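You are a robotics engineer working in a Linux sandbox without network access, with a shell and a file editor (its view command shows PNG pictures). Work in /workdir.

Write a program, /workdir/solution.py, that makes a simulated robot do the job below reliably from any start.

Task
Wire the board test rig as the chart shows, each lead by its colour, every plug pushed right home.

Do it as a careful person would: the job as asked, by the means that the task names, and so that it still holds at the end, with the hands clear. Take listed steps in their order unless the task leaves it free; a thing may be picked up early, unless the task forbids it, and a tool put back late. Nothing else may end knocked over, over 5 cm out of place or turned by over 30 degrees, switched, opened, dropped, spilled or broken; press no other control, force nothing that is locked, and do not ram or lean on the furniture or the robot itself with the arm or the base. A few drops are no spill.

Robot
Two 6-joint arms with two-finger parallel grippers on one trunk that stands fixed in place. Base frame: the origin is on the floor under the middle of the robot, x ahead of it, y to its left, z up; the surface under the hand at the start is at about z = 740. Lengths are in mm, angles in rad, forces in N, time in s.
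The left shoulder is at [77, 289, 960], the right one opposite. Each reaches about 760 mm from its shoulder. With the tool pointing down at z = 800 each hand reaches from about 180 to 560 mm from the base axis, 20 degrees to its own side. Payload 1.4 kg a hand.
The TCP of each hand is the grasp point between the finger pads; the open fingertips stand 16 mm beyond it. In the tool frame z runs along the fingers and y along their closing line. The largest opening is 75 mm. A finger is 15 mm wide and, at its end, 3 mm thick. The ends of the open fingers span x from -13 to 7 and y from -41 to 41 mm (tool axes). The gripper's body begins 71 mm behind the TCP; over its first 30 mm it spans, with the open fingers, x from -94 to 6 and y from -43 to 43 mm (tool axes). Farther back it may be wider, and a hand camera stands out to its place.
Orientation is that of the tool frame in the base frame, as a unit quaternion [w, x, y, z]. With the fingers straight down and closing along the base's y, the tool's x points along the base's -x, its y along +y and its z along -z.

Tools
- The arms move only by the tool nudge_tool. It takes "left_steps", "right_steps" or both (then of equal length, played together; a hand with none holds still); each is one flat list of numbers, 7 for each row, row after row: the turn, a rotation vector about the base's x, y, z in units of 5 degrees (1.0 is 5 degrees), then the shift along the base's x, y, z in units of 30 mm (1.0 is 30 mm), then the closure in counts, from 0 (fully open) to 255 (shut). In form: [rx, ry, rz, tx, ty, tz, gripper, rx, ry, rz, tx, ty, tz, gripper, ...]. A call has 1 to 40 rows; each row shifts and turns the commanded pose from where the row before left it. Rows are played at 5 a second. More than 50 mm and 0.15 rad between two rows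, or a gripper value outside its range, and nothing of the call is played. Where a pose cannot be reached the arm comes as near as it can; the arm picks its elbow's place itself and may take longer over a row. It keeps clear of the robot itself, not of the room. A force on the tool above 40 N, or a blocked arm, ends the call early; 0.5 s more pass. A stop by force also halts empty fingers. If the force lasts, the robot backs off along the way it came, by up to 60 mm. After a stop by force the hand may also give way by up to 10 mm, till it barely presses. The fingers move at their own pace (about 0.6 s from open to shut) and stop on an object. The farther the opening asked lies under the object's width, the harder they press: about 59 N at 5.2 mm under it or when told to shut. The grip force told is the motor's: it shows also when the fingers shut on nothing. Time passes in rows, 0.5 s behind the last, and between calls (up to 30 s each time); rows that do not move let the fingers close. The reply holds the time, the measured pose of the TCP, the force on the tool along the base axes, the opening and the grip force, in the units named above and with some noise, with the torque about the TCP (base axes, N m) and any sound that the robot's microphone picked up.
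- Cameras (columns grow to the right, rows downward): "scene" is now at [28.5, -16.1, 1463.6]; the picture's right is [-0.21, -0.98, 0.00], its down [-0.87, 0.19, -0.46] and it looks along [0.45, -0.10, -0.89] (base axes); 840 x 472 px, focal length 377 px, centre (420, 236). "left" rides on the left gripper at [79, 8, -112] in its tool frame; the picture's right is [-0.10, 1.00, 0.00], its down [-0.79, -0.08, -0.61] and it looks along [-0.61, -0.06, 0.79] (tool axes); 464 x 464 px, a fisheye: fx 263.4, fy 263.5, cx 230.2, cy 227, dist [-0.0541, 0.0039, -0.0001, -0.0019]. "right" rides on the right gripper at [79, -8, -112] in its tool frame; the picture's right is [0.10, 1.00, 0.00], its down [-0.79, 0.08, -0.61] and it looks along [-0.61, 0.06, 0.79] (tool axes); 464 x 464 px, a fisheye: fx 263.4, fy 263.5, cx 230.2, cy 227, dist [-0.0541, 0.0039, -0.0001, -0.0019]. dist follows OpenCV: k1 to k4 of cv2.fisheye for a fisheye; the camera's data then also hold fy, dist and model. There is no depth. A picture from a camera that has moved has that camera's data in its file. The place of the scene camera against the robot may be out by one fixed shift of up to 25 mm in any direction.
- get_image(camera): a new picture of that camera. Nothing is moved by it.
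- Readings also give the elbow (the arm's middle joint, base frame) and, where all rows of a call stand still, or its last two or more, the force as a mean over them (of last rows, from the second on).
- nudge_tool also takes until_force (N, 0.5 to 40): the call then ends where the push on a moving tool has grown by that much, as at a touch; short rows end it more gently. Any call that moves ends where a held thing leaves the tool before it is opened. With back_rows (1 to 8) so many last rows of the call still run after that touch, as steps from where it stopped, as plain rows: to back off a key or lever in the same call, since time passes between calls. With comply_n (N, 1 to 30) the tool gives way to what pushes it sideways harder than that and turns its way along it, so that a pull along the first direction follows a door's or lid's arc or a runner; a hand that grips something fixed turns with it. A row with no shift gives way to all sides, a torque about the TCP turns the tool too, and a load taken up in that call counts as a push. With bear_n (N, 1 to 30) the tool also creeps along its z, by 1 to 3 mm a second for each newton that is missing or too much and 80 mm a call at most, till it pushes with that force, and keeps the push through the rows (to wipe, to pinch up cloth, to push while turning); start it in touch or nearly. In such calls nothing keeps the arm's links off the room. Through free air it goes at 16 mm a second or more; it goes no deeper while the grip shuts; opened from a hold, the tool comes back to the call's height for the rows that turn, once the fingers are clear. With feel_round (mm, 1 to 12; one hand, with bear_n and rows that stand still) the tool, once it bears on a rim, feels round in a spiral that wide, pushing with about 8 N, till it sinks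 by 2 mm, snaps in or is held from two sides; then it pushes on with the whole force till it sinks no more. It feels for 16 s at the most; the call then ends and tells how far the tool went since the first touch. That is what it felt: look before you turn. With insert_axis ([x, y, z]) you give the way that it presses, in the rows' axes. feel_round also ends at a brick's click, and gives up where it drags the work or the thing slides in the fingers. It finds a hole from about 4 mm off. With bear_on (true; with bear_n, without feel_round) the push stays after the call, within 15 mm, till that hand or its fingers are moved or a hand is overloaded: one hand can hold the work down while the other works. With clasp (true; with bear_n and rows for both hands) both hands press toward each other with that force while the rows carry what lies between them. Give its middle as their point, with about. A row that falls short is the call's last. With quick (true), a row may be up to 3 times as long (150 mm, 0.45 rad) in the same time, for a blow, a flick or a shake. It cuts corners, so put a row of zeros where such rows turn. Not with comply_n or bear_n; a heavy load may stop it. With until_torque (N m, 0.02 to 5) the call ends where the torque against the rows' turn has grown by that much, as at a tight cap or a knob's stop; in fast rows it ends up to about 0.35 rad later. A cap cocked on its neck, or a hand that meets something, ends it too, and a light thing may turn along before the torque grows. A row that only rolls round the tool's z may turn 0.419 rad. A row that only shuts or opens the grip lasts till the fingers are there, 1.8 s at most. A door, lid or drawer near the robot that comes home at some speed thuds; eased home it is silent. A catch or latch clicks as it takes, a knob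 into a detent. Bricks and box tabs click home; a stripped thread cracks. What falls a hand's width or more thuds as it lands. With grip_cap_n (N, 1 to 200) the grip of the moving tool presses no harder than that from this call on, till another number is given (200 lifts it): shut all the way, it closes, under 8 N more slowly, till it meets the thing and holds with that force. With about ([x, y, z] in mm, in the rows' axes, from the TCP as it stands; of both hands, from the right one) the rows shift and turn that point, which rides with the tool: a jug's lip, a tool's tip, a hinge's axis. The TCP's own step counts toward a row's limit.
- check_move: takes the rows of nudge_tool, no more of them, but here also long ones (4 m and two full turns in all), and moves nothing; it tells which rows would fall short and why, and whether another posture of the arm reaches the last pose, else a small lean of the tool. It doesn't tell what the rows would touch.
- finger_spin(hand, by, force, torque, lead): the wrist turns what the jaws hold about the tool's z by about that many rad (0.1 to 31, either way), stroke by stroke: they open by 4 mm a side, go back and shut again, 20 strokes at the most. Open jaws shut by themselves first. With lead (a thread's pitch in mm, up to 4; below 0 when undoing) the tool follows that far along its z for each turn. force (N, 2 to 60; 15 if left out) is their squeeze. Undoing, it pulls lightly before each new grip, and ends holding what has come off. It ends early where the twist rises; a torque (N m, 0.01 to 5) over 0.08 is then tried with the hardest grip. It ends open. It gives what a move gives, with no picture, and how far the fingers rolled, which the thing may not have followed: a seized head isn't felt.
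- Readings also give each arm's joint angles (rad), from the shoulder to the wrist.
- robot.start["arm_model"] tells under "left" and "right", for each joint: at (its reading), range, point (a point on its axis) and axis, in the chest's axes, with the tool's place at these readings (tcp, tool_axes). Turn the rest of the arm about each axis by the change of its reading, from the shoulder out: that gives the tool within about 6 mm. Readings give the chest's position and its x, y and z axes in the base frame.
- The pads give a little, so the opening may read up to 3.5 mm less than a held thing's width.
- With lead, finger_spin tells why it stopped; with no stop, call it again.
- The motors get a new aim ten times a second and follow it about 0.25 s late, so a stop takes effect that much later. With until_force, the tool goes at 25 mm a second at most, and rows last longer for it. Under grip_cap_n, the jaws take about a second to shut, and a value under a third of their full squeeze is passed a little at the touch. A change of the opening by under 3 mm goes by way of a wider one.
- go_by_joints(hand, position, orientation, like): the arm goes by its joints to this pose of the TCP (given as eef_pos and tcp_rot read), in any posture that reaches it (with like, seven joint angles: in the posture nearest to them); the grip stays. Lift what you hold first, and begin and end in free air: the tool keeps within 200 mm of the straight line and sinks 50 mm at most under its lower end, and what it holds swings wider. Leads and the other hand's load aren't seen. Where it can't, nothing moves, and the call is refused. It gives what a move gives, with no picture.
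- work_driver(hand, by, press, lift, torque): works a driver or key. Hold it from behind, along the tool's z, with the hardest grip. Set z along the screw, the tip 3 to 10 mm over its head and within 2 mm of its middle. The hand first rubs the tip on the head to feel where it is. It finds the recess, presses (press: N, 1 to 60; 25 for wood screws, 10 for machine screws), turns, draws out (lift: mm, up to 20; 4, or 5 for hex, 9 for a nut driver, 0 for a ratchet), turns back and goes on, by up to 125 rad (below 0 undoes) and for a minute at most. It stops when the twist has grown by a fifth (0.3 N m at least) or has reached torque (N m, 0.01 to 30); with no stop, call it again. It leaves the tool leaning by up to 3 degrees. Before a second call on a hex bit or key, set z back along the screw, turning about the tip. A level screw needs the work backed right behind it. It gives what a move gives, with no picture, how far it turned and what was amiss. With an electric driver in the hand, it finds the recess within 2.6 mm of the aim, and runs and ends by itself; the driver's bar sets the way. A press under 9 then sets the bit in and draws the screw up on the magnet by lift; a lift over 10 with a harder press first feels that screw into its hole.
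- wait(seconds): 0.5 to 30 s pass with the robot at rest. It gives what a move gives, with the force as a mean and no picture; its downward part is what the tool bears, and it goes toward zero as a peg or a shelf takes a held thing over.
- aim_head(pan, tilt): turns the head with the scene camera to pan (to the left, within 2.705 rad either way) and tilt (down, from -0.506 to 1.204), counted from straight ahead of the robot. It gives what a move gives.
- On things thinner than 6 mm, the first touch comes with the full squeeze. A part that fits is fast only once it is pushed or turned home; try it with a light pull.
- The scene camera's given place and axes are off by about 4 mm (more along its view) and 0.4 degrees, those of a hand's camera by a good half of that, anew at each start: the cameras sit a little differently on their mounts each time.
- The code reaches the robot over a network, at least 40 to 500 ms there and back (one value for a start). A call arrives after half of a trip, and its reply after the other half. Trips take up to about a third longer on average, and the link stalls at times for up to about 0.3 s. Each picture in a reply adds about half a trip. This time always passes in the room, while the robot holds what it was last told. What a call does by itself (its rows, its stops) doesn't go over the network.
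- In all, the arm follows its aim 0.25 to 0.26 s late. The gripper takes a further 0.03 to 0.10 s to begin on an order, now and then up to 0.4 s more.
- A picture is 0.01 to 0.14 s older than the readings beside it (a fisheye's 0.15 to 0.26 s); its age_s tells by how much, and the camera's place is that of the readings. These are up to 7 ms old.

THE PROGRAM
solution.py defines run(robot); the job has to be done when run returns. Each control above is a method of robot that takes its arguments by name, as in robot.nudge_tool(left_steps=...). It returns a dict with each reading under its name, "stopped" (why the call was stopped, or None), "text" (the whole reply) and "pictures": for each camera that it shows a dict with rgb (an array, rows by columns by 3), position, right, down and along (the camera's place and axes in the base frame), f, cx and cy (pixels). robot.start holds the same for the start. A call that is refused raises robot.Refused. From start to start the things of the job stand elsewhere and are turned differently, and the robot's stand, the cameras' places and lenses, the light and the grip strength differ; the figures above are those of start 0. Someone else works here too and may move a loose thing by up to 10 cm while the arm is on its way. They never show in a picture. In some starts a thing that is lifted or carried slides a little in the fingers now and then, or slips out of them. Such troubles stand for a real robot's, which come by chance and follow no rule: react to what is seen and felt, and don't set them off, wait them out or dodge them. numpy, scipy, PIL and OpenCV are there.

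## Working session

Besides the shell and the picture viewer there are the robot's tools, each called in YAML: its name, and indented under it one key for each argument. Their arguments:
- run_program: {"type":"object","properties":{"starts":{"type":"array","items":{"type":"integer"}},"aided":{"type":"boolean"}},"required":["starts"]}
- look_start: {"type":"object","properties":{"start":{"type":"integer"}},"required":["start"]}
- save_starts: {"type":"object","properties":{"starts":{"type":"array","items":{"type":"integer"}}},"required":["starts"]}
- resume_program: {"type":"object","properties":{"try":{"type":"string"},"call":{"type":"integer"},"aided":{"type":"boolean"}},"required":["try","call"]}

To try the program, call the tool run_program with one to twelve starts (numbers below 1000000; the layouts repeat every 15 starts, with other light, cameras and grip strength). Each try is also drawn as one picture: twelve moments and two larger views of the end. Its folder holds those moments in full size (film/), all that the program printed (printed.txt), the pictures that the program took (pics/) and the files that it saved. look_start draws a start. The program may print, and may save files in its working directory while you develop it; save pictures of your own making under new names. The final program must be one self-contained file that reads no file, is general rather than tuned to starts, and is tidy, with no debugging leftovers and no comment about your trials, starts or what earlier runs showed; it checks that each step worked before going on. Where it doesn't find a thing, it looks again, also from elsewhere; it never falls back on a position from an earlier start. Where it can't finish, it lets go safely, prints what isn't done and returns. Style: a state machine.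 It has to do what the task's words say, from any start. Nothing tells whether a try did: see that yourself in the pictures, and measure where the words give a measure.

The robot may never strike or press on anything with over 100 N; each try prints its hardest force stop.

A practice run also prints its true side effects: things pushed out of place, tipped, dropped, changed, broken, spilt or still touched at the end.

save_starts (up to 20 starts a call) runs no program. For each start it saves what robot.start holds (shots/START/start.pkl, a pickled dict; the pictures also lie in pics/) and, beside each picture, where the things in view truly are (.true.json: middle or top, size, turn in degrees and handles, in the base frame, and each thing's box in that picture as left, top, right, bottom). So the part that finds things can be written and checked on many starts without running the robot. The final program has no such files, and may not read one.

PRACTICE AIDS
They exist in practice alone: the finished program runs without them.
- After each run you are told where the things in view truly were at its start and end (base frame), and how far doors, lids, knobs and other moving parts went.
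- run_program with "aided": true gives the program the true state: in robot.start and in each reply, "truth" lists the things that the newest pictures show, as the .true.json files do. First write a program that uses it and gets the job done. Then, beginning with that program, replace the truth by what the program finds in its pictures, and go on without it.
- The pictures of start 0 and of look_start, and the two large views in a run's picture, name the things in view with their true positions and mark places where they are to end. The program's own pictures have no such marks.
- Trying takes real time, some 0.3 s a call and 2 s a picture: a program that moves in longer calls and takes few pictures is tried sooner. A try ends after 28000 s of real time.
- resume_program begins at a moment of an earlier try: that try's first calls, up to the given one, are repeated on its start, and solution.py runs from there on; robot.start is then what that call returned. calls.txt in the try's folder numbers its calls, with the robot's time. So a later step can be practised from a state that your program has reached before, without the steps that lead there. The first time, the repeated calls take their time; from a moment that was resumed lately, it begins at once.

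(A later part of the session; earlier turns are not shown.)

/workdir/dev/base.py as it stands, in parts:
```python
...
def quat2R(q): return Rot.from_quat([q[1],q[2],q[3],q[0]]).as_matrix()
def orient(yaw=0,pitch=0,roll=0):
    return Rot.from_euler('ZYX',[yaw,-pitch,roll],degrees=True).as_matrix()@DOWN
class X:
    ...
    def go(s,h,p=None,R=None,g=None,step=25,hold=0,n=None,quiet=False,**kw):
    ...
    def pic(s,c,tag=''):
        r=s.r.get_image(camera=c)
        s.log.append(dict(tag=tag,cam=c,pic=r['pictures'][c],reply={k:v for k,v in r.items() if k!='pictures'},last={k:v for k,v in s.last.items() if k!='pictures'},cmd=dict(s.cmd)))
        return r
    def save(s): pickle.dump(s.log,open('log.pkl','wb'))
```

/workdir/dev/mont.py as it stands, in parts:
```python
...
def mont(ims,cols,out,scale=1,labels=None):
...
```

View /workdir/v/a.png

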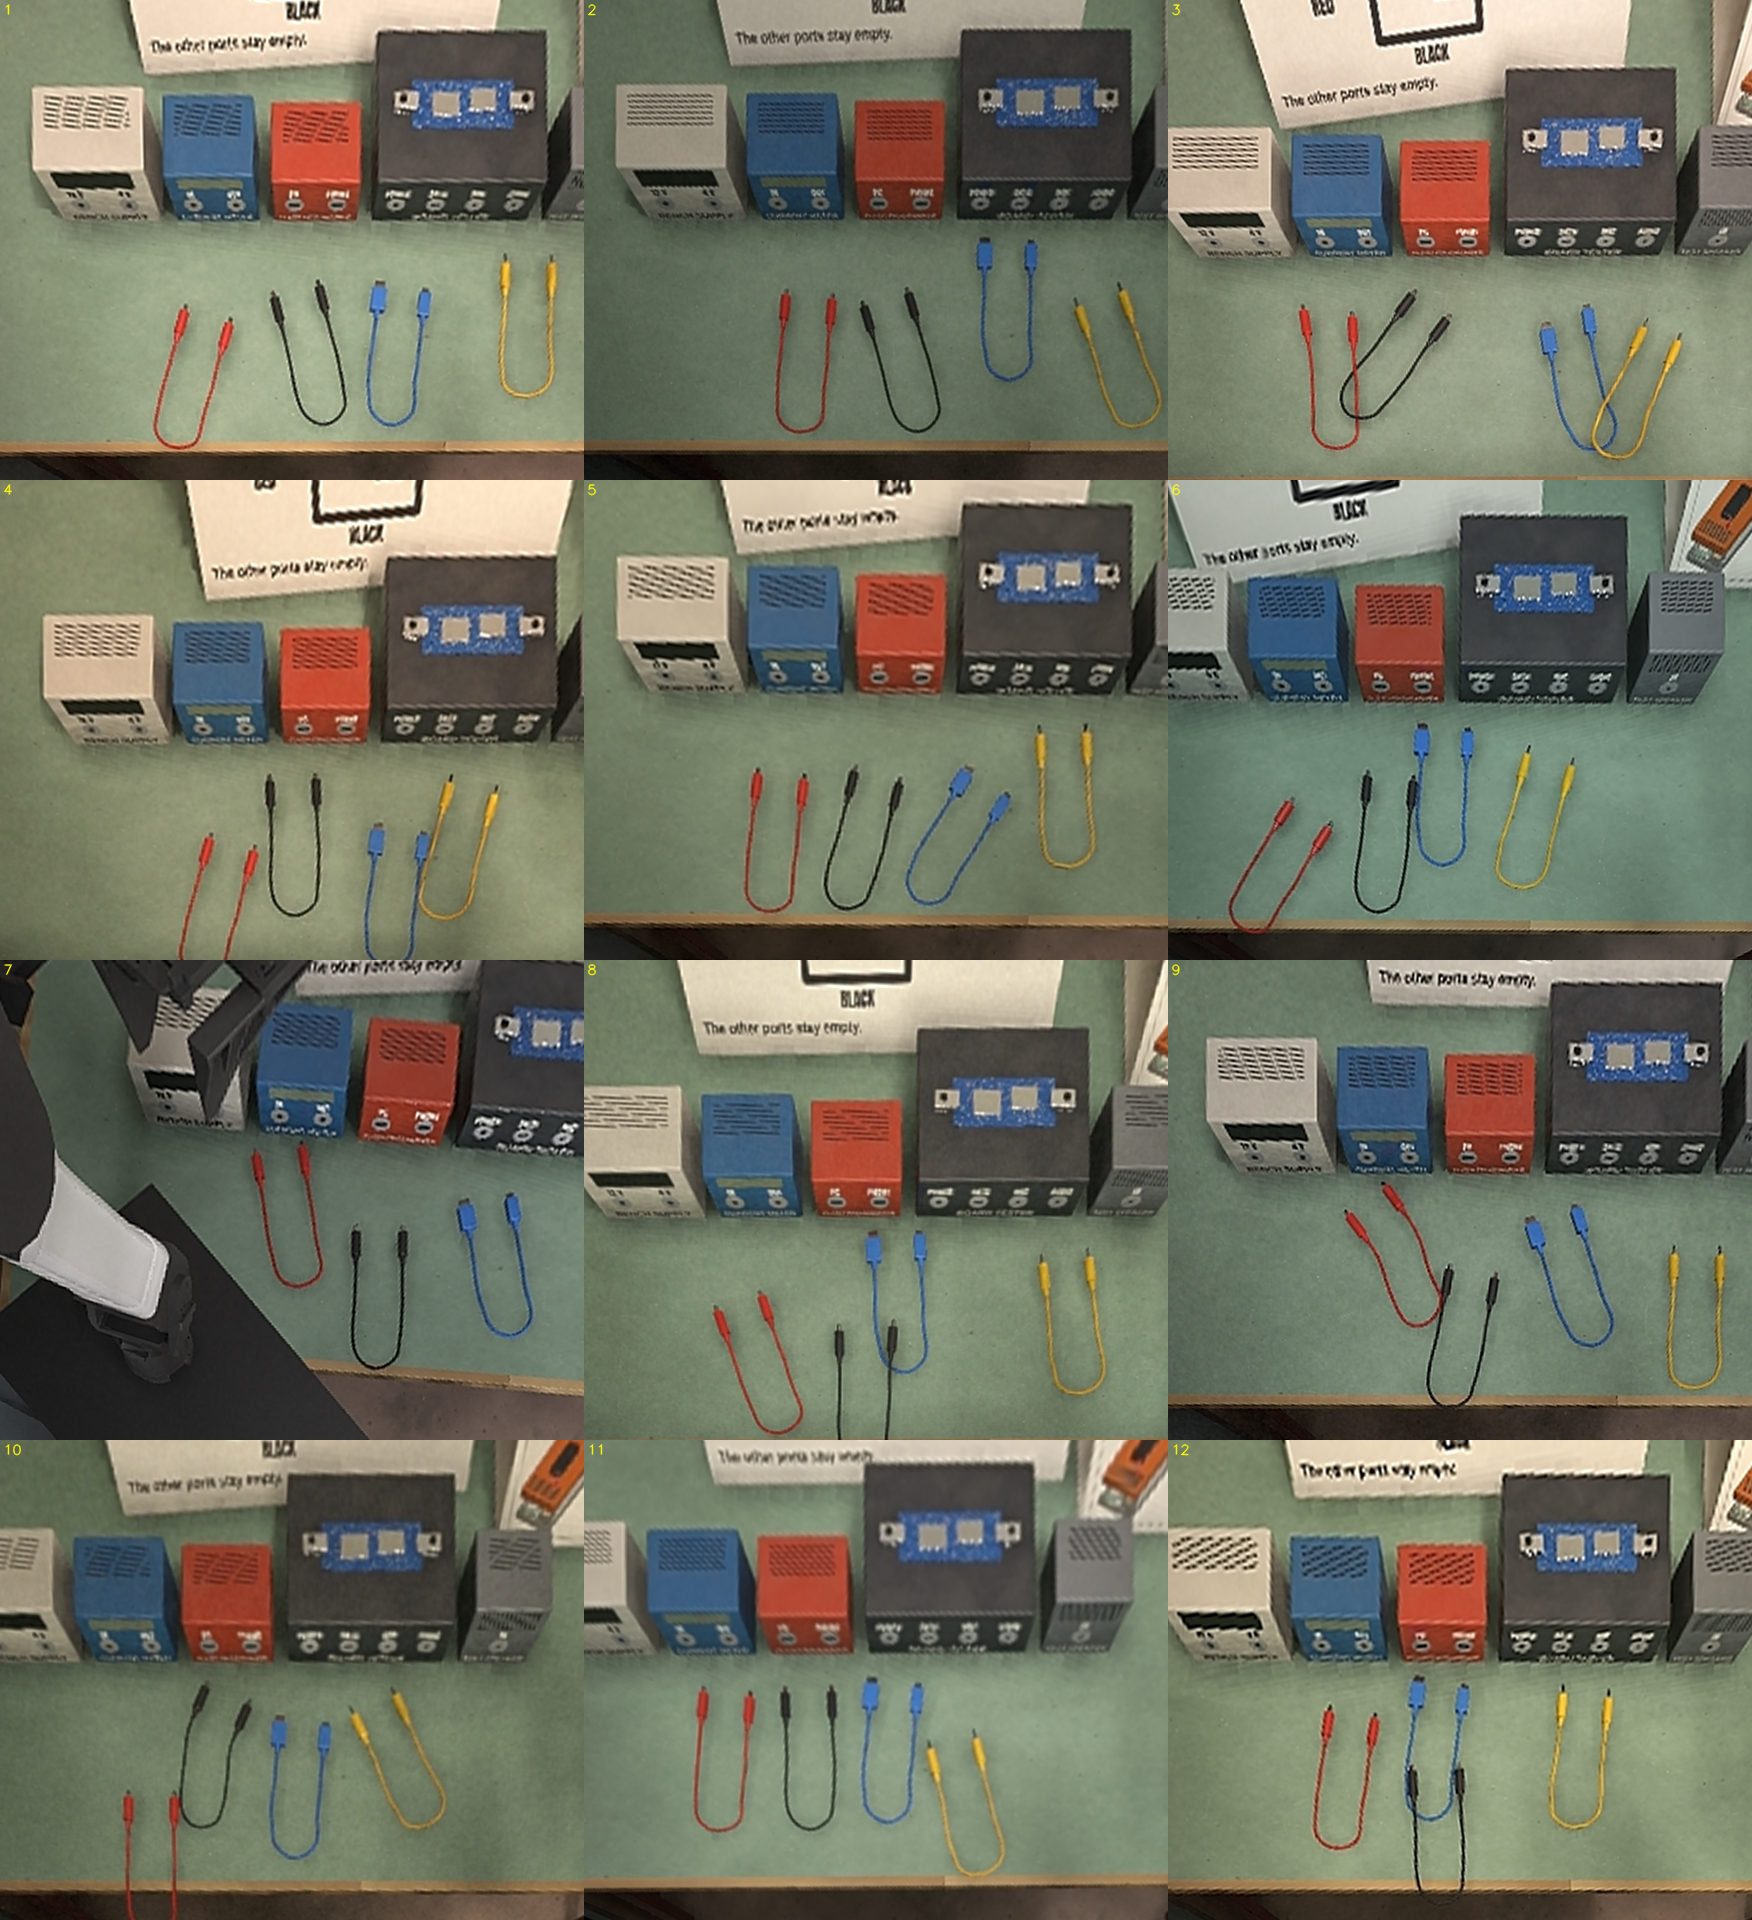

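```bash
cd /workdir; cat > dev/cam.py <<'EOF'
import numpy as np, cv2, pickle
from scipy.spatial.transform import Rotation as Rot
np.set_printoptions(precision=2, suppress=True, linewidth=200)
class Cam:
    def __init__(s,p,R=None,t=None):
        s.p=p; s.f=np.array([p['f'],p.get('fy',p['f'])]); s.c=np.array([p['cx'],p['cy']]); s.k=p.get('dist')
        s.R=np.array([p['right'],p['down'],p['along']],float).T if R is None else R
        s.t=np.array(p['position'],float) if t is None else t
        u,_,vt=np.linalg.svd(s.R); s.R=u@vt
    def moved(s,d):
        return Cam(s.p,Rot.from_rotvec(d[:3]).as_matrix()@s.R,s.t+d[3:6])
    def proj(s,P):
        q=(np.asarray(P,float)-s.t)@s.R
        if s.k is None: return s.c+s.f*q[...,:2]/q[...,2:]
        r=np.hypot(q[...,0],q[...,1])+1e-9; th=np.arctan2(r,q[...,2]); t2=np.minimum(th*th,1.7); k=s.k
        td=th*(1+t2*(k[0]+t2*(k[1]+t2*(k[2]+t2*k[3]))))
        return s.c+s.f*q[...,:2]*(td/r)[...,None]
    def ray(s,uv):
        m=(np.asarray(uv,float)-s.c)/s.f
        if s.k is None: d=np.concatenate([m,np.ones_like(m[...,:1])],-1); d/=np.linalg.norm(d,axis=-1,keepdims=True); return d@s.R.T
        td=np.hypot(m[...,0],m[...,1])+1e-9; th=td.copy(); k=s.k
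        for _ in range(8):
            t2=th*th; th=td/(1+t2*(k[0]+t2*(k[1]+t2*(k[2]+t2*k[3]))))
        d=np.concatenate([m*(np.sin(th)/td)[...,None],np.cos(th)[...,None]],-1)
        return d@s.R.T
    def hit(s,uv,axis,val):
        d=s.ray(uv); return s.t+d*((val-s.t[axis])/d[...,axis])[...,None]
    def warp(s,P,im=None,interp=cv2.INTER_CUBIC):
        uv=s.proj(P).astype('f4'); return cv2.remap(s.p['rgb'] if im is None else im,uv[...,0],uv[...,1],interp)
EOF
python3 - <<'EOF'
import sys; sys.path.insert(0,'dev')
from cam import *; from mont import *
L=pickle.load(open('runs/003_start0/log.pkl','rb'))
c=Cam(L[0]['pic'])
f=lambda x,y:np.array([150+(x+.5)/3-.5,(y+.5)/3-.5])
for n,uv in dict(a=(175,675),b=(345,646),c=(368,641),d=(511,614),e=(532,610),f=(668,586),g=(695,580),h=(938,536),i=(960,531),j=(1066,513)).items(): print(n,c.hit(f(*uv),2,740))
for n,uv in dict(p1=(365,742),p2=(436,696)).items(): print(n,c.hit(f(*uv),2,746))
ims=[]
y,z=np.meshgrid(np.arange(320,-380,-.4),np.arange(840,730,-.4))
for l in L[:1]+L[2::2]:
    ims.append(Cam(l['pic']).warp(np.stack([y*0+520,y,z],-1))[...,::-1])
mont(ims,1,'v/a.png')
EOF
```

```text
a [525.99 354.42 740.  ]
b [524.81 231.72 740.  ]
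c [525.59 214.83 740.  ]
d [526.91 108.28 740.  ]
e [527.14  92.39 740.  ]
f [526.9  -11.73 740.  ]
g [527.98 -32.89 740.  ]
h [ 528.61 -226.53  740.  ]
i [ 529.62 -244.75  740.  ]
j [ 528.78 -331.97  740.  ]
p1 [437.39 217.77 746.  ]
p2 [464.08 166.5  746.  ]
```

View /workdir/v/a.png

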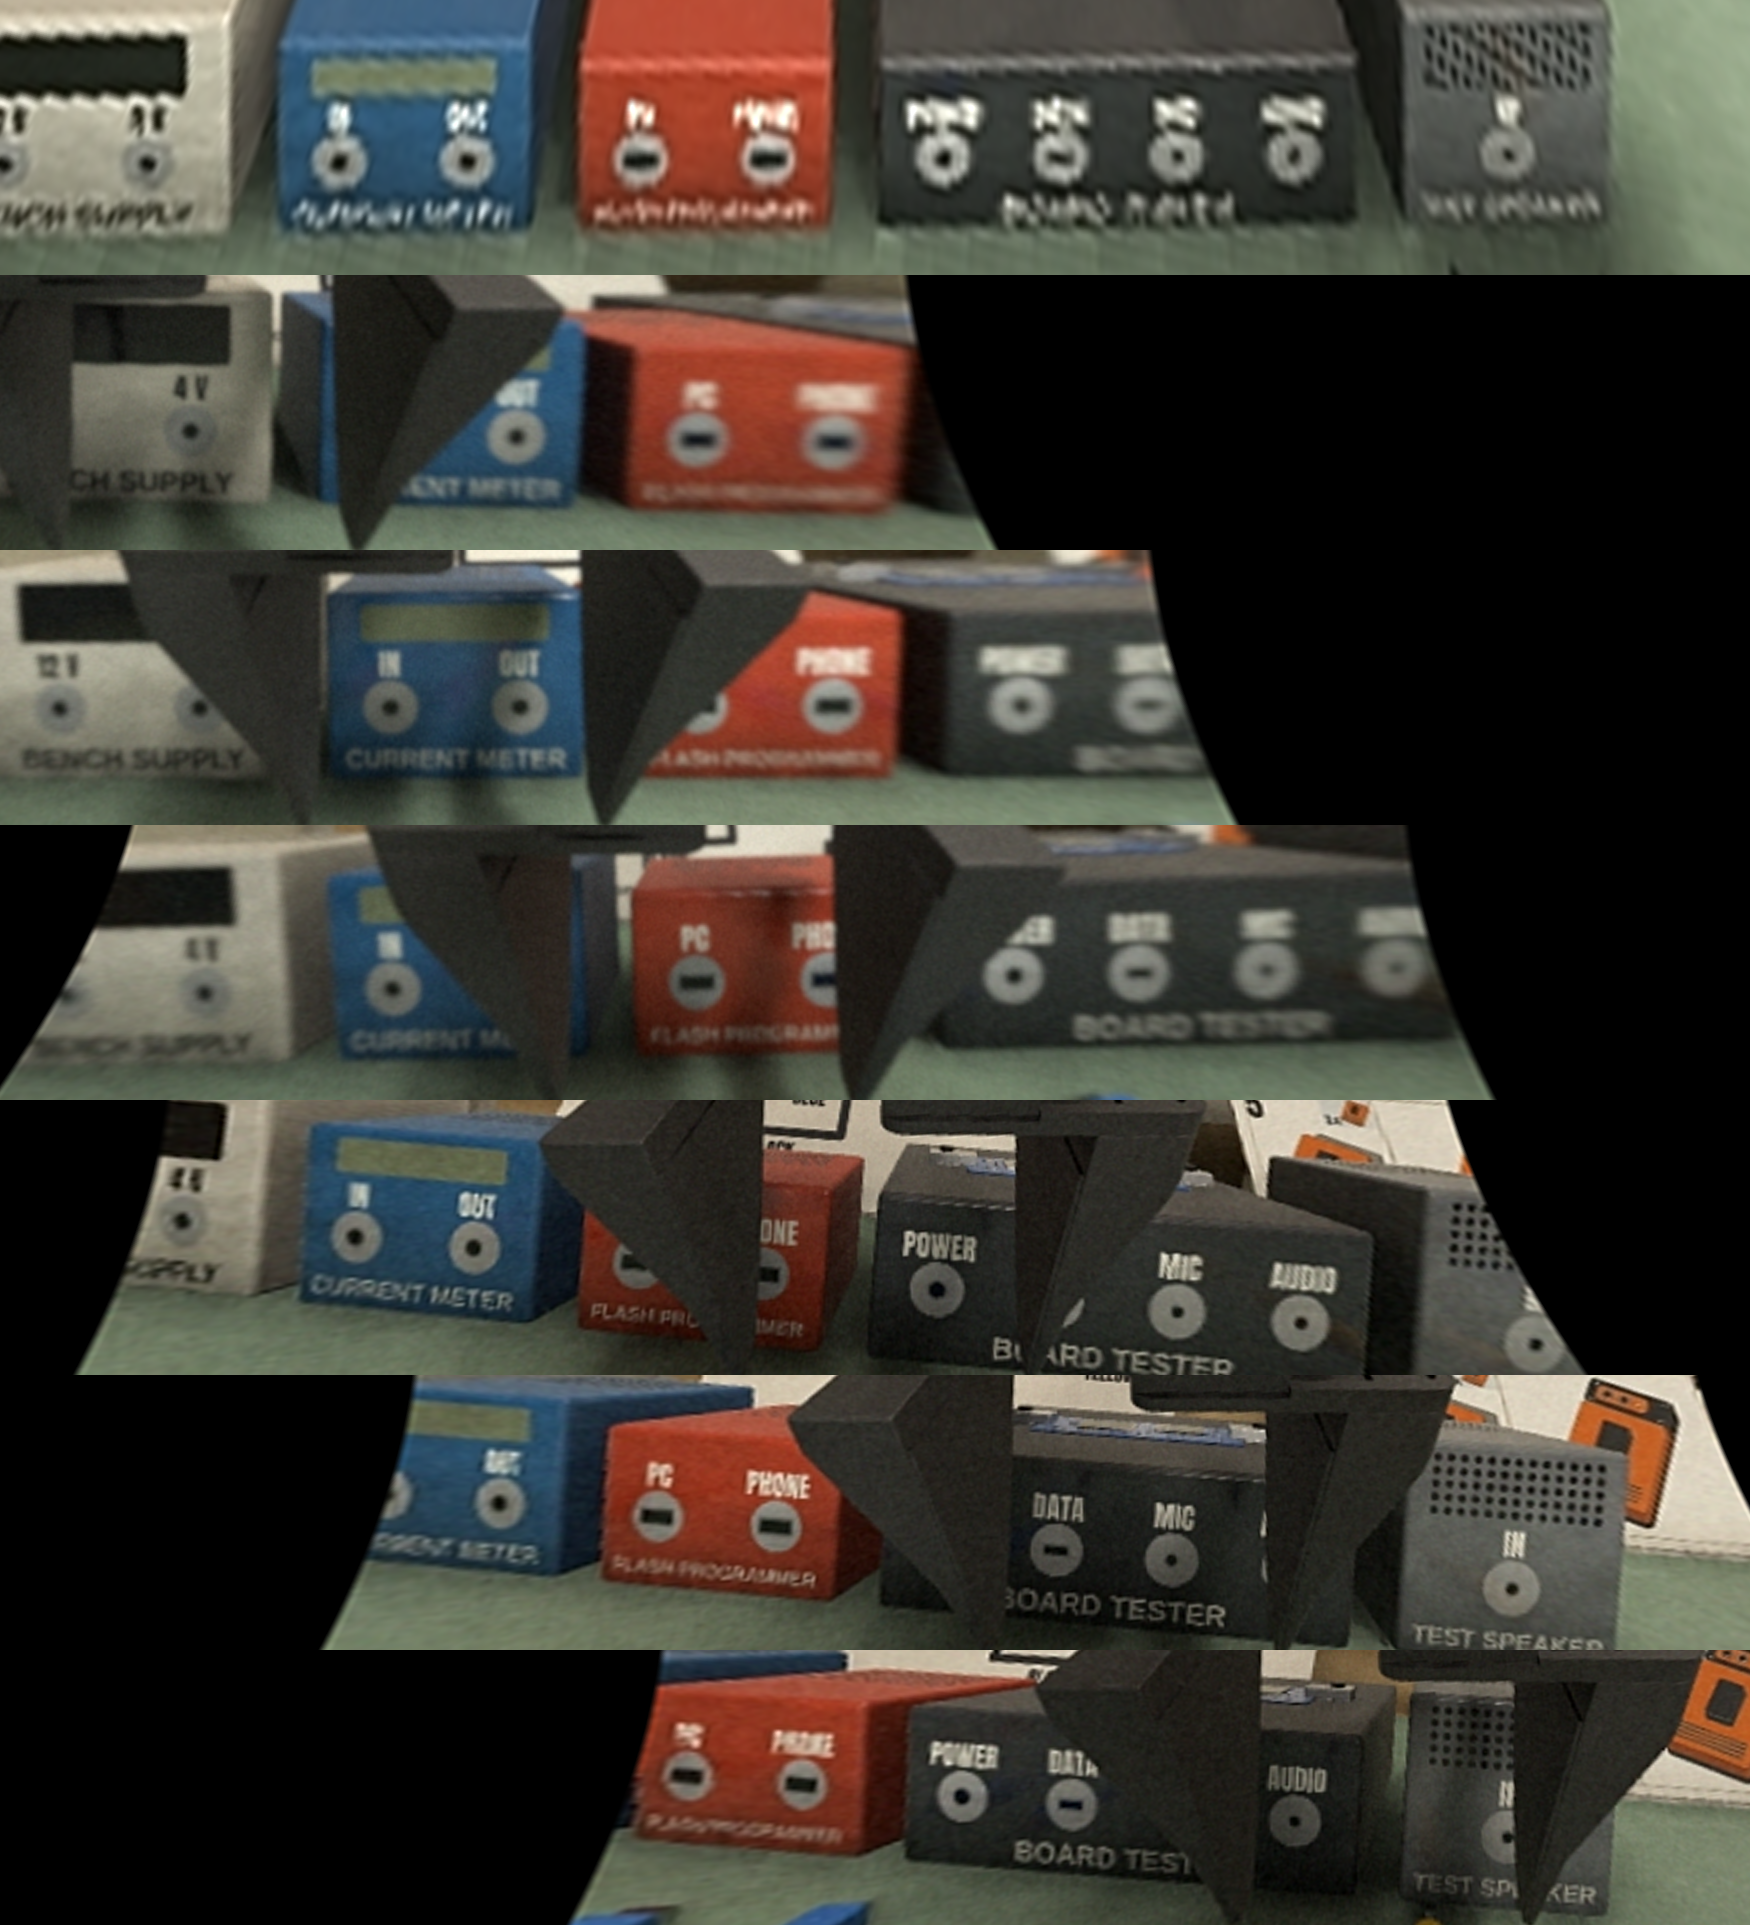

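```bash
cd /workdir; cat dev/base.py > solution.py; cat >> solution.py <<'EOF'
def run(robot):
    x=X(robot)
    x.go('left',[200,400,1000],orient(),quiet=True)
    # side views of the right gripper
    for R,p in [(orient(90,0,-0)@np.eye(3),[330,-80,1000]),(orient(0,70,70),[330,-60,1150]),(orient(60,80,0),[330,-20,1150])]:
        x.go('right',p,R,hold=2,quiet=True); x.pic('scene','side'); 
    x.go('right',[400,-200,900],orient(0,0),hold=2,quiet=True)
    x.go('right',[330,-380,830],orient(0,0),hold=2,quiet=True)
    for g in [255,225,210,180,150,100,0]:
        x.go('right',g=g,hold=4,quiet=True); x.pic('right','g%d'%g); print(g,x.last['right_finger_gap'])
    x.go('right',[470,-330,850],orient(0,45),quiet=True)
    for y,yaw in [(-310,0),(-230,0),(-150,0),(-70,10),(10,15),(90,25)]:
        x.go('right',[490,y,835],orient(yaw,45),hold=2,quiet=True); x.pic('right','rig')
        x.go('right',[490,y,865],orient(yaw,25),hold=2,quiet=True); x.pic('right','rig')
    x.go('right',[430,0,900],orient(20,40),hold=2,quiet=True); x.pic('right','rig')
    x.go('right',[430,-150,930],orient(0,30),hold=2,quiet=True); x.pic('right','rig')
    x.go('right',[200,-400,1000],orient(),quiet=True)
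    x.go('left',[470,330,850],orient(0,45),quiet=True)
    for y,yaw in [(310,0),(230,0),(150,0),(70,-10)]:
        x.go('left',[490,y,835],orient(yaw,45),hold=2,quiet=True); x.pic('left','rig')
        x.go('left',[490,y,865],orient(yaw,25),hold=2,quiet=True); x.pic('left','rig')
    x.go('left',[430,150,930],orient(0,30),hold=2,quiet=True); x.pic('left','rig')
    x.go('left',[330,330,830],orient(0,0),hold=2,quiet=True)
    for g in [255,225,210,180,150,100,0]:
        x.go('left',g=g,hold=4,quiet=True); x.pic('left','g%d'%g)
    x.go('left',[200,400,1000],orient(),quiet=True)
    x.pic('scene','end')
    x.save()
EOF
```

```text
(no output)
```

run_program:
  starts: [0,15]
  aided: true

```text
start 0: the program ran to its end; ended at 107 s after 89 calls; force stops 0; side effects: none; picture: runs/005_start0/film.png
truly, at the start (base frame, mm): red lead middle [344.0, 137.0, 743.0]; red plug middle [414.0, 200.0, 746.0], turned -66.0 degrees; red plug middle [437.0, 149.0, 746.0], turned -66.0 degrees; black lead middle [245.0, 6.0, 742.0]; black plug middle [338.0, 2.0, 746.0], turned -109.0 degrees; black plug middle [319.0, -51.0, 746.0], turned -110.0 degrees; blue lead middle [365.0, -48.0, 743.0]; blue plug middle [448.0, -12.0, 744.0], turned -77.0 degrees; blue plug middle [460.0, -67.0, 744.0], turned -77.0 degrees; yellow lead middle [384.0, -278.0, 743.0]; yellow plug middle [476.0, -255.0, 745.0], turned -93.0 degrees; yellow plug middle [473.0, -311.0, 745.0], turned -93.0 degrees; orange back cover middle [416.0, -500.0, 768.0], turned -90.0 degrees
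truly, at the end (base frame, mm): red lead middle [344.0, 137.0, 743.0]; red plug middle [414.0, 200.0, 746.0], turned -66.0 degrees; red plug middle [437.0, 149.0, 746.0], turned -66.0 degrees; black lead middle [245.0, 6.0, 742.0]; black plug middle [338.0, 2.0, 746.0], turned -109.0 degrees; black plug middle [319.0, -51.0, 746.0], turned -110.0 degrees; blue lead middle [365.0, -48.0, 743.0]; blue plug middle [448.0, -12.0, 744.0], turned -77.0 degrees; blue plug middle [460.0, -67.0, 744.0], turned -77.0 degrees; yellow lead middle [384.0, -278.0, 743.0]; yellow plug middle [476.0, -255.0, 745.0], turned -93.0 degrees; yellow plug middle [473.0, -311.0, 745.0], turned -93.0 degrees; orange back cover middle [416.0, -500.0, 768.0], turned -90.0 degrees; rugged phone middle [435.0, -500.0, 759.0], turned -90.0 degrees; burnt port board middle [365.0, -640.0, 756.0], turned -90.0 degrees; board rest middle [365.0, -640.0, 746.0], turned -90.0 degrees
255 0.0
225 8.1
210 12.9
180 21.8
150 31.1
100 45.9
0 75.1

start 15: the program ran to its end; ended at 146 s after 89 calls; force stops 0; side effects: none; picture: runs/005_start15/film.png
truly, at the start (base frame, mm): red lead middle [344.0, 137.0, 743.0]; red plug middle [414.0, 200.0, 746.0], turned -66.0 degrees; red plug middle [437.0, 149.0, 746.0], turned -66.0 degrees; black lead middle [245.0, 6.0, 742.0]; black plug middle [338.0, 2.0, 746.0], turned -109.0 degrees; black plug middle [319.0, -51.0, 746.0], turned -110.0 degrees; blue lead middle [365.0, -48.0, 743.0]; blue plug middle [448.0, -12.0, 744.0], turned -77.0 degrees; blue plug middle [460.0, -67.0, 744.0], turned -77.0 degrees; yellow lead middle [384.0, -278.0, 743.0]; yellow plug middle [476.0, -255.0, 745.0], turned -93.0 degrees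; yellow plug middle [473.0, -311.0, 745.0], turned -93.0 degrees; orange back cover middle [416.0, -500.0, 768.0], turned -90.0 degrees
truly, at the end (base frame, mm): red lead middle [344.0, 137.0, 743.0]; red plug middle [414.0, 200.0, 746.0], turned -66.0 degrees; red plug middle [437.0, 149.0, 746.0], turned -66.0 degrees; black lead middle [245.0, 6.0, 742.0]; black plug middle [338.0, 2.0, 746.0], turned -109.0 degrees; black plug middle [319.0, -51.0, 746.0], turned -110.0 degrees; blue lead middle [365.0, -48.0, 743.0]; blue plug middle [448.0, -12.0, 744.0], turned -77.0 degrees; blue plug middle [460.0, -67.0, 744.0], turned -77.0 degrees; yellow lead middle [384.0, -278.0, 743.0]; yellow plug middle [476.0, -255.0, 745.0], turned -93.0 degrees; yellow plug middle [473.0, -311.0, 745.0], turned -93.0 degrees; orange back cover middle [416.0, -500.0, 768.0], turned -90.0 degrees; rugged phone middle [435.0, -500.0, 759.0], turned -90.0 degrees; burnt port board middle [365.0, -640.0, 756.0], turned -90.0 degrees; board rest middle [365.0, -640.0, 746.0], turned -90.0 degrees
255 0.0
225 8.0
210 12.8
180 22.0
150 31.2
100 46.0
0 75.2
```

```bash
cd /workdir; ls runs | tail -2; python3 - <<'EOF'
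import sys; sys.path.insert(0,'dev')
from cam import *; from mont import *
L=pickle.load(open('runs/005_start0/log.pkl','rb'))
ims=[]
for l in L[:3]:
    c=Cam(l['pic']); u,v=c.proj(l['last']['right_eef_pos']).astype(int)
    im=np.pad(l['pic']['rgb'],((300,300),(300,300),(0,0)))[v+300-160:v+300+160,u+300-130:u+300+190,::-1]
    ims.append(cv2.resize((255*(im/255.)**.6).astype('u1'),(464,464),interpolation=cv2.INTER_CUBIC))
ims+=[l['pic']['rgb'][::-1,::-1,::-1] for l in [L[3],L[5],L[7],L[9],L[10],L[11],L[-8],L[-6],L[-2]]]
mont(ims,4,'v/a.png')
EOF
```

```text
005_start0
005_start15
```

View /workdir/v/a.png

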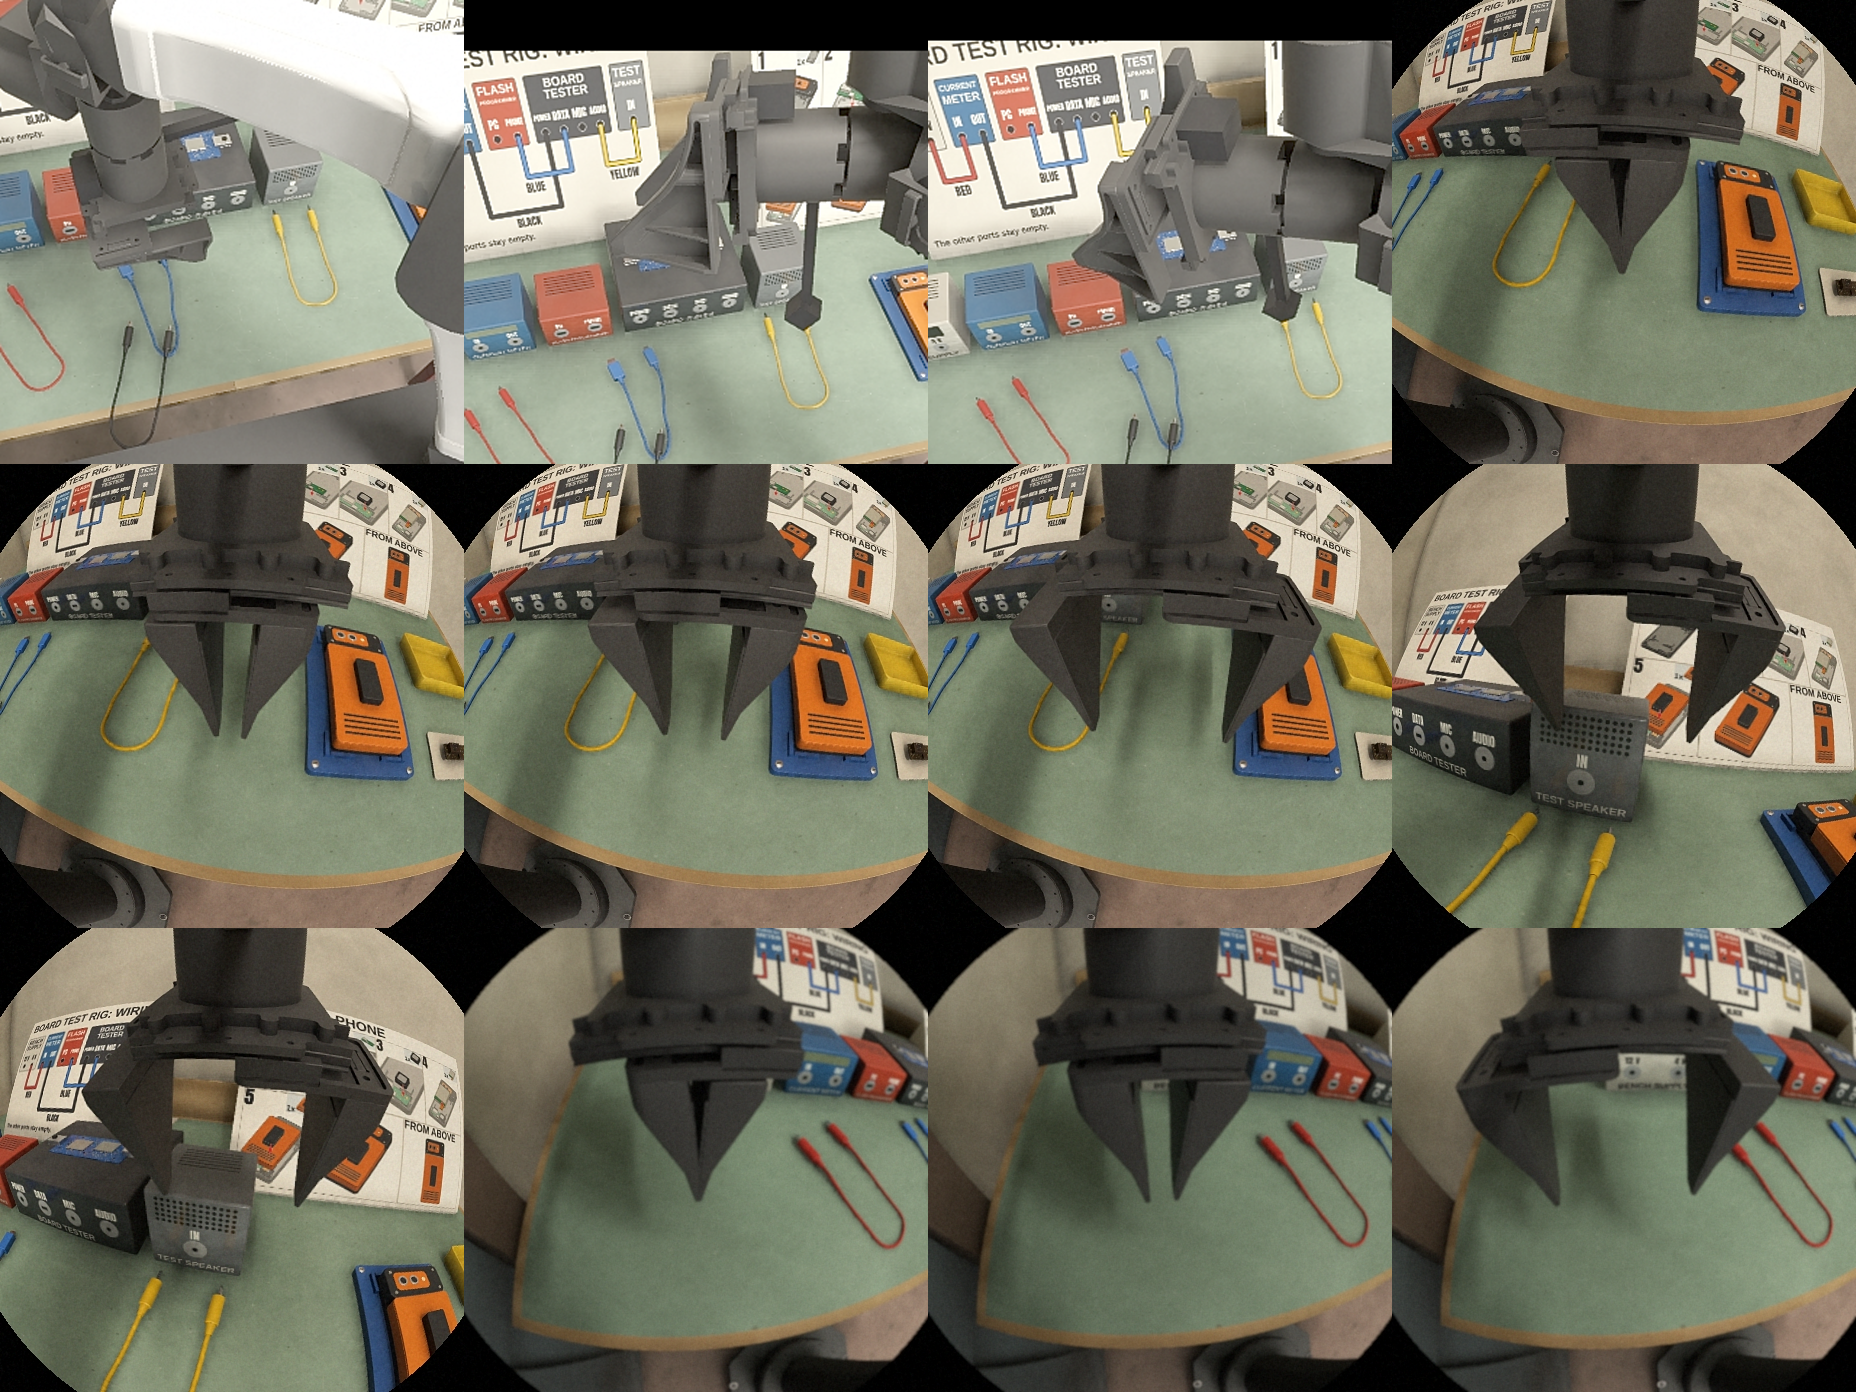

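```bash
cd /workdir; python3 - <<'EOF'
import sys; sys.path.insert(0,'dev')
from cam import *; from mont import *; from base import quat2R
L=pickle.load(open('runs/005_start0/log.pkl','rb'))
ims=[]
for l,yy in [(L[10],37.5),(L[10],-37.5),(L[1],-37.5)]:
    c=Cam(l['pic']); p=np.array(l['last']['right_eef_pos']); R=quat2R(l['last']['right_tcp_rot'])
    if l['cam']!='scene': print((c.t-p)@R, (R.T@c.R).T.round(4).tolist())
    x,z=np.meshgrid(np.arange(30,-110,-.25),np.arange(-90,40,.25))
    im=c.warp(np.stack([x,x*0+yy,z],-1)@R.T+p)[...,::-1]
    im=(255*(im/255.)**.55).astype('u1')
    for a in range(-100,40,20):
        cv2.line(im,(int((30-a)*4),0),(int((30-a)*4),600),(0,255,255) if a==0 else (0,160,0),1); cv2.line(im,(0,int((a+90)*4)),(600,int((a+90)*4)),(0,255,255) if a==0 else (0,160,0),1)
    ims.append(im)
mont(ims,3,'v/a.png')
for s in (0,15):
  L=pickle.load(open(f'runs/005_start{s}/log.pkl','rb'))
  for l in (L[5],L[-3]):
    h=l['cam'];c=Cam(l['pic']); p=np.array(l['last'][h+'_eef_pos']); R=quat2R(l['last'][h+'_tcp_rot'])
    print(h,(c.t-p)@R, (R.T@c.R).T.round(4).tolist(), c.f,c.c,c.k)
EOF
```

```text
[  80.09   -7.38 -111.89] [[0.0961, 0.9954, -0.0006], [-0.7873, 0.0757, -0.6119], [-0.609, 0.0593, 0.7909]]
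[  80.09   -7.38 -111.89] [[0.0961, 0.9954, -0.0006], [-0.7873, 0.0757, -0.6119], [-0.609, 0.0593, 0.7909]]
right [  80.01   -7.06 -111.24] [[0.0973, 0.9953, 0.0002], [-0.7868, 0.0771, -0.6124], [-0.6095, 0.0595, 0.7906]] [263.4 263.5] [230.2 227. ] [-0.05  0.   -0.   -0.  ]
left [  79.44    8.66 -111.72] [[-0.0981, 0.9952, -0.0009], [-0.7871, -0.0782, -0.6118], [-0.6089, -0.0593, 0.791]] [263.4 263.5] [230.2 227. ] [-0.05  0.   -0.   -0.  ]
right [  80.15   -7.75 -111.15] [[0.0989, 0.9951, -0.0019], [-0.786, 0.0769, -0.6135], [-0.6103, 0.0622, 0.7897]] [263.4 263.5] [230.2 227. ] [-0.05  0.   -0.   -0.  ]
left [  79.99    8.64 -111.36] [[-0.0975, 0.9952, -0.002], [-0.7862, -0.0783, -0.613], [-0.6103, -0.0582, 0.7901]] [263.4 263.5] [230.2 227. ] [-0.05  0.   -0.   -0.  ]
```

View /workdir/v/a.png

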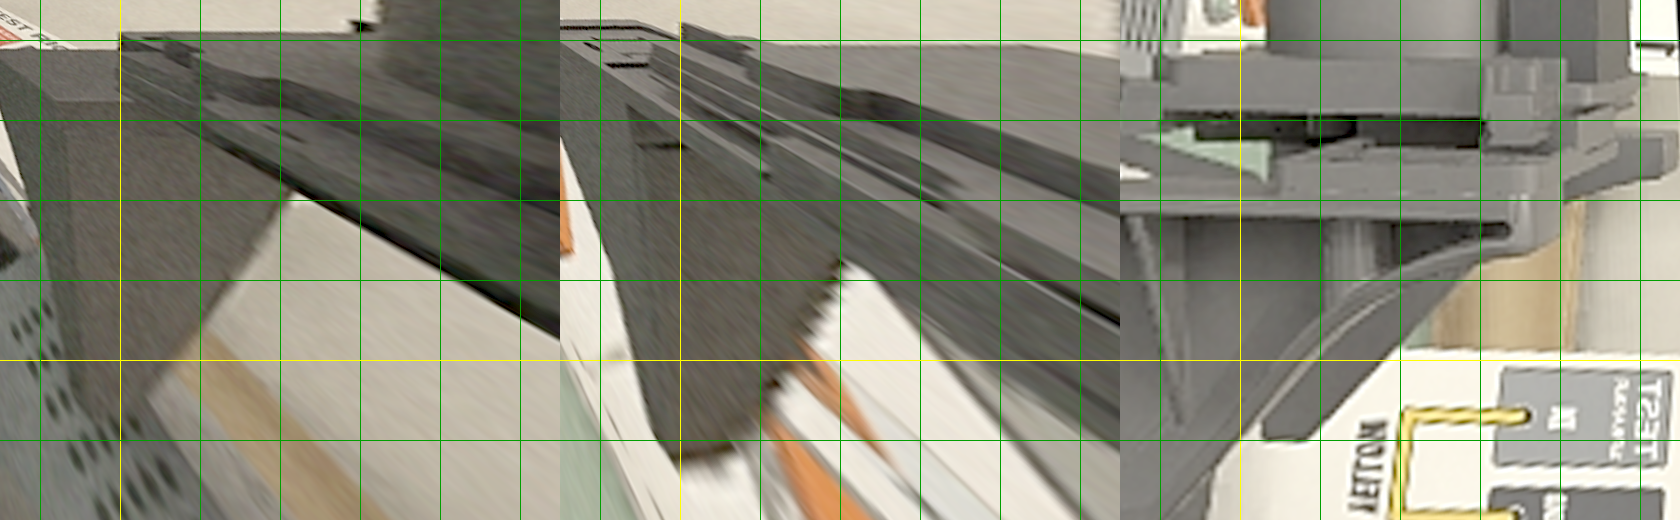

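```bash
cd /workdir; cat > dev/ba1.py <<'EOF'
import sys; sys.path.insert(0,'dev')
from cam import *; from mont import *
from scipy.optimize import least_squares
X0=523
V=[l for s in (0,15) for l in pickle.load(open(f'runs/005_start{s}/log.pkl','rb')) if l['tag']=='rig']
PY=np.array([312,255,178,127,57,6,-64,-111,-158,-205,-291.]); PZ=770
res=.5
Y,Z=np.meshgrid(np.arange(370,-370,-res),np.arange(850,700,-res)); G=np.stack([Y*0+X0,Y,Z],-1)
def px(y,z): return (370-y)/res,(850-z)/res
yy,xx=np.mgrid[-30:31,-30:31]*res; r=np.hypot(xx,yy)
T=np.clip((10.3-r)/1.2+.5,0,1)*np.clip((r-2.5)/1.2+.5,0,1); T=T.astype('f4')
obs=[];ims=[]
for i,l in enumerate(V):
    c=Cam(l['pic']); w=c.warp(G); g=w.min(-1).astype('f4')
    m=cv2.matchTemplate(g,T,cv2.TM_CCOEFF_NORMED); m=np.pad(m,30)
    mp=np.maximum(m,0)**3; mp=cv2.dilate(mp,np.ones((7,9)))
    best=(-1,)
    y0=c.t[1]
    for sl in np.arange(-.14,.14,.01):
      for sc in (.94,.97,1,1.03,1.06):
        u,v=px(y0+(PY-y0)*sc,PZ+sl*(PY-y0)); S=np.zeros((101,101))
        mpp=np.pad(mp,200)
        for a,b in zip(u,v):
            a=int(a)+200;b=int(b)+200
            if 50<a<mpp.shape[1]-51 and 50<b<mpp.shape[0]-51: S+=mpp[b-50:b+51,a-50:a+51]
        k=np.unravel_index(S.argmax(),S.shape)
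        if S.max()>best[0]: best=(S.max(),u+k[1]-50,v+k[0]-50)
    for j,(a,b) in enumerate(zip(best[1],best[2])):
        a=int(a);b=int(b)
        if a<12 or b<12: continue
        sub=m[b-10:b+11,a-10:a+11]
        if sub.shape!=(21,21): continue
        k=np.unravel_index(sub.argmax(),sub.shape)
        if sub.max()>.72:
            uv=c.proj(G[b-10+k[0],a-10+k[1]]); obs.append((i,j,*uv))
obs=np.array(obs); I=obs[:,0].astype(int); J=obs[:,1].astype(int)
print(np.bincount(I),np.bincount(J))
cams=[Cam(l['pic']) for l in V]
grp=np.array([(i>=len(V)//2)*2+(l['cam']=='left') for i,l in enumerate(V)])
def f(x):
    py=x[:11]; d=x[11:].reshape(-1,6); r=[]
    for i,c in enumerate(cams):
        k=I==i; P=np.stack([X0+0*py,py,PZ+0*py],-1)[J[k]]
        r.append((c.moved(d[i]).proj(P)-obs[k,2:]).ravel()/.4); r.append(d[i]/[.04,.02,.04,8,8,8])
    return np.concatenate(r)
s=least_squares(f,np.r_[PY,np.zeros(6*len(V))],loss='soft_l1',x_scale=np.r_[np.ones(11),np.tile([.005]*3+[1]*3,len(V))],max_nfev=30)
print(s.x[:11],np.diff(s.x[:11])); d=s.x[11:].reshape(-1,6)
pickle.dump((V,d,s.x[:11]),open('dev/ba1.pkl','wb'))
W=np.array([c.moved(dd).warp(G[40:260]) for c,dd in zip(cams,d)]).astype('f4'); W[W.sum(-1)<25]=np.nan
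ims=[np.nan_to_num(np.nanmedian(W[grp==g],0)).astype('u1')[...,::-1] for g in range(4)]
mont(ims,1,'v/a.png',1.25)
EOF
python3 dev/ba1.py 2>&1 | tail
```

```text
/workdir/dev/ba1.py:50: RuntimeWarning: All-NaN slice encountered
  ims=[np.nan_to_num(np.nanmedian(W[grp==g],0)).astype('u1')[...,::-1] for g in range(4)]
[1 1 1 1 2 3 4 3 3 2 1 0 4 5 1 1 2 1 2 1 3 1 2 3 2 1 3 3 5 6 4 3 2 1 1 0 6 1 1 1 2 2 2 4 3 3] [ 0  0 29 12 17  0  2  5 25 14]
[ 312.    255.    177.44  126.56   57.55    6.    -61.92 -108.65 -154.76 -201.44 -291.  ] [-57.   -77.56 -50.89 -69.01 -51.55 -67.92 -46.72 -46.11 -46.69 -89.56]
```

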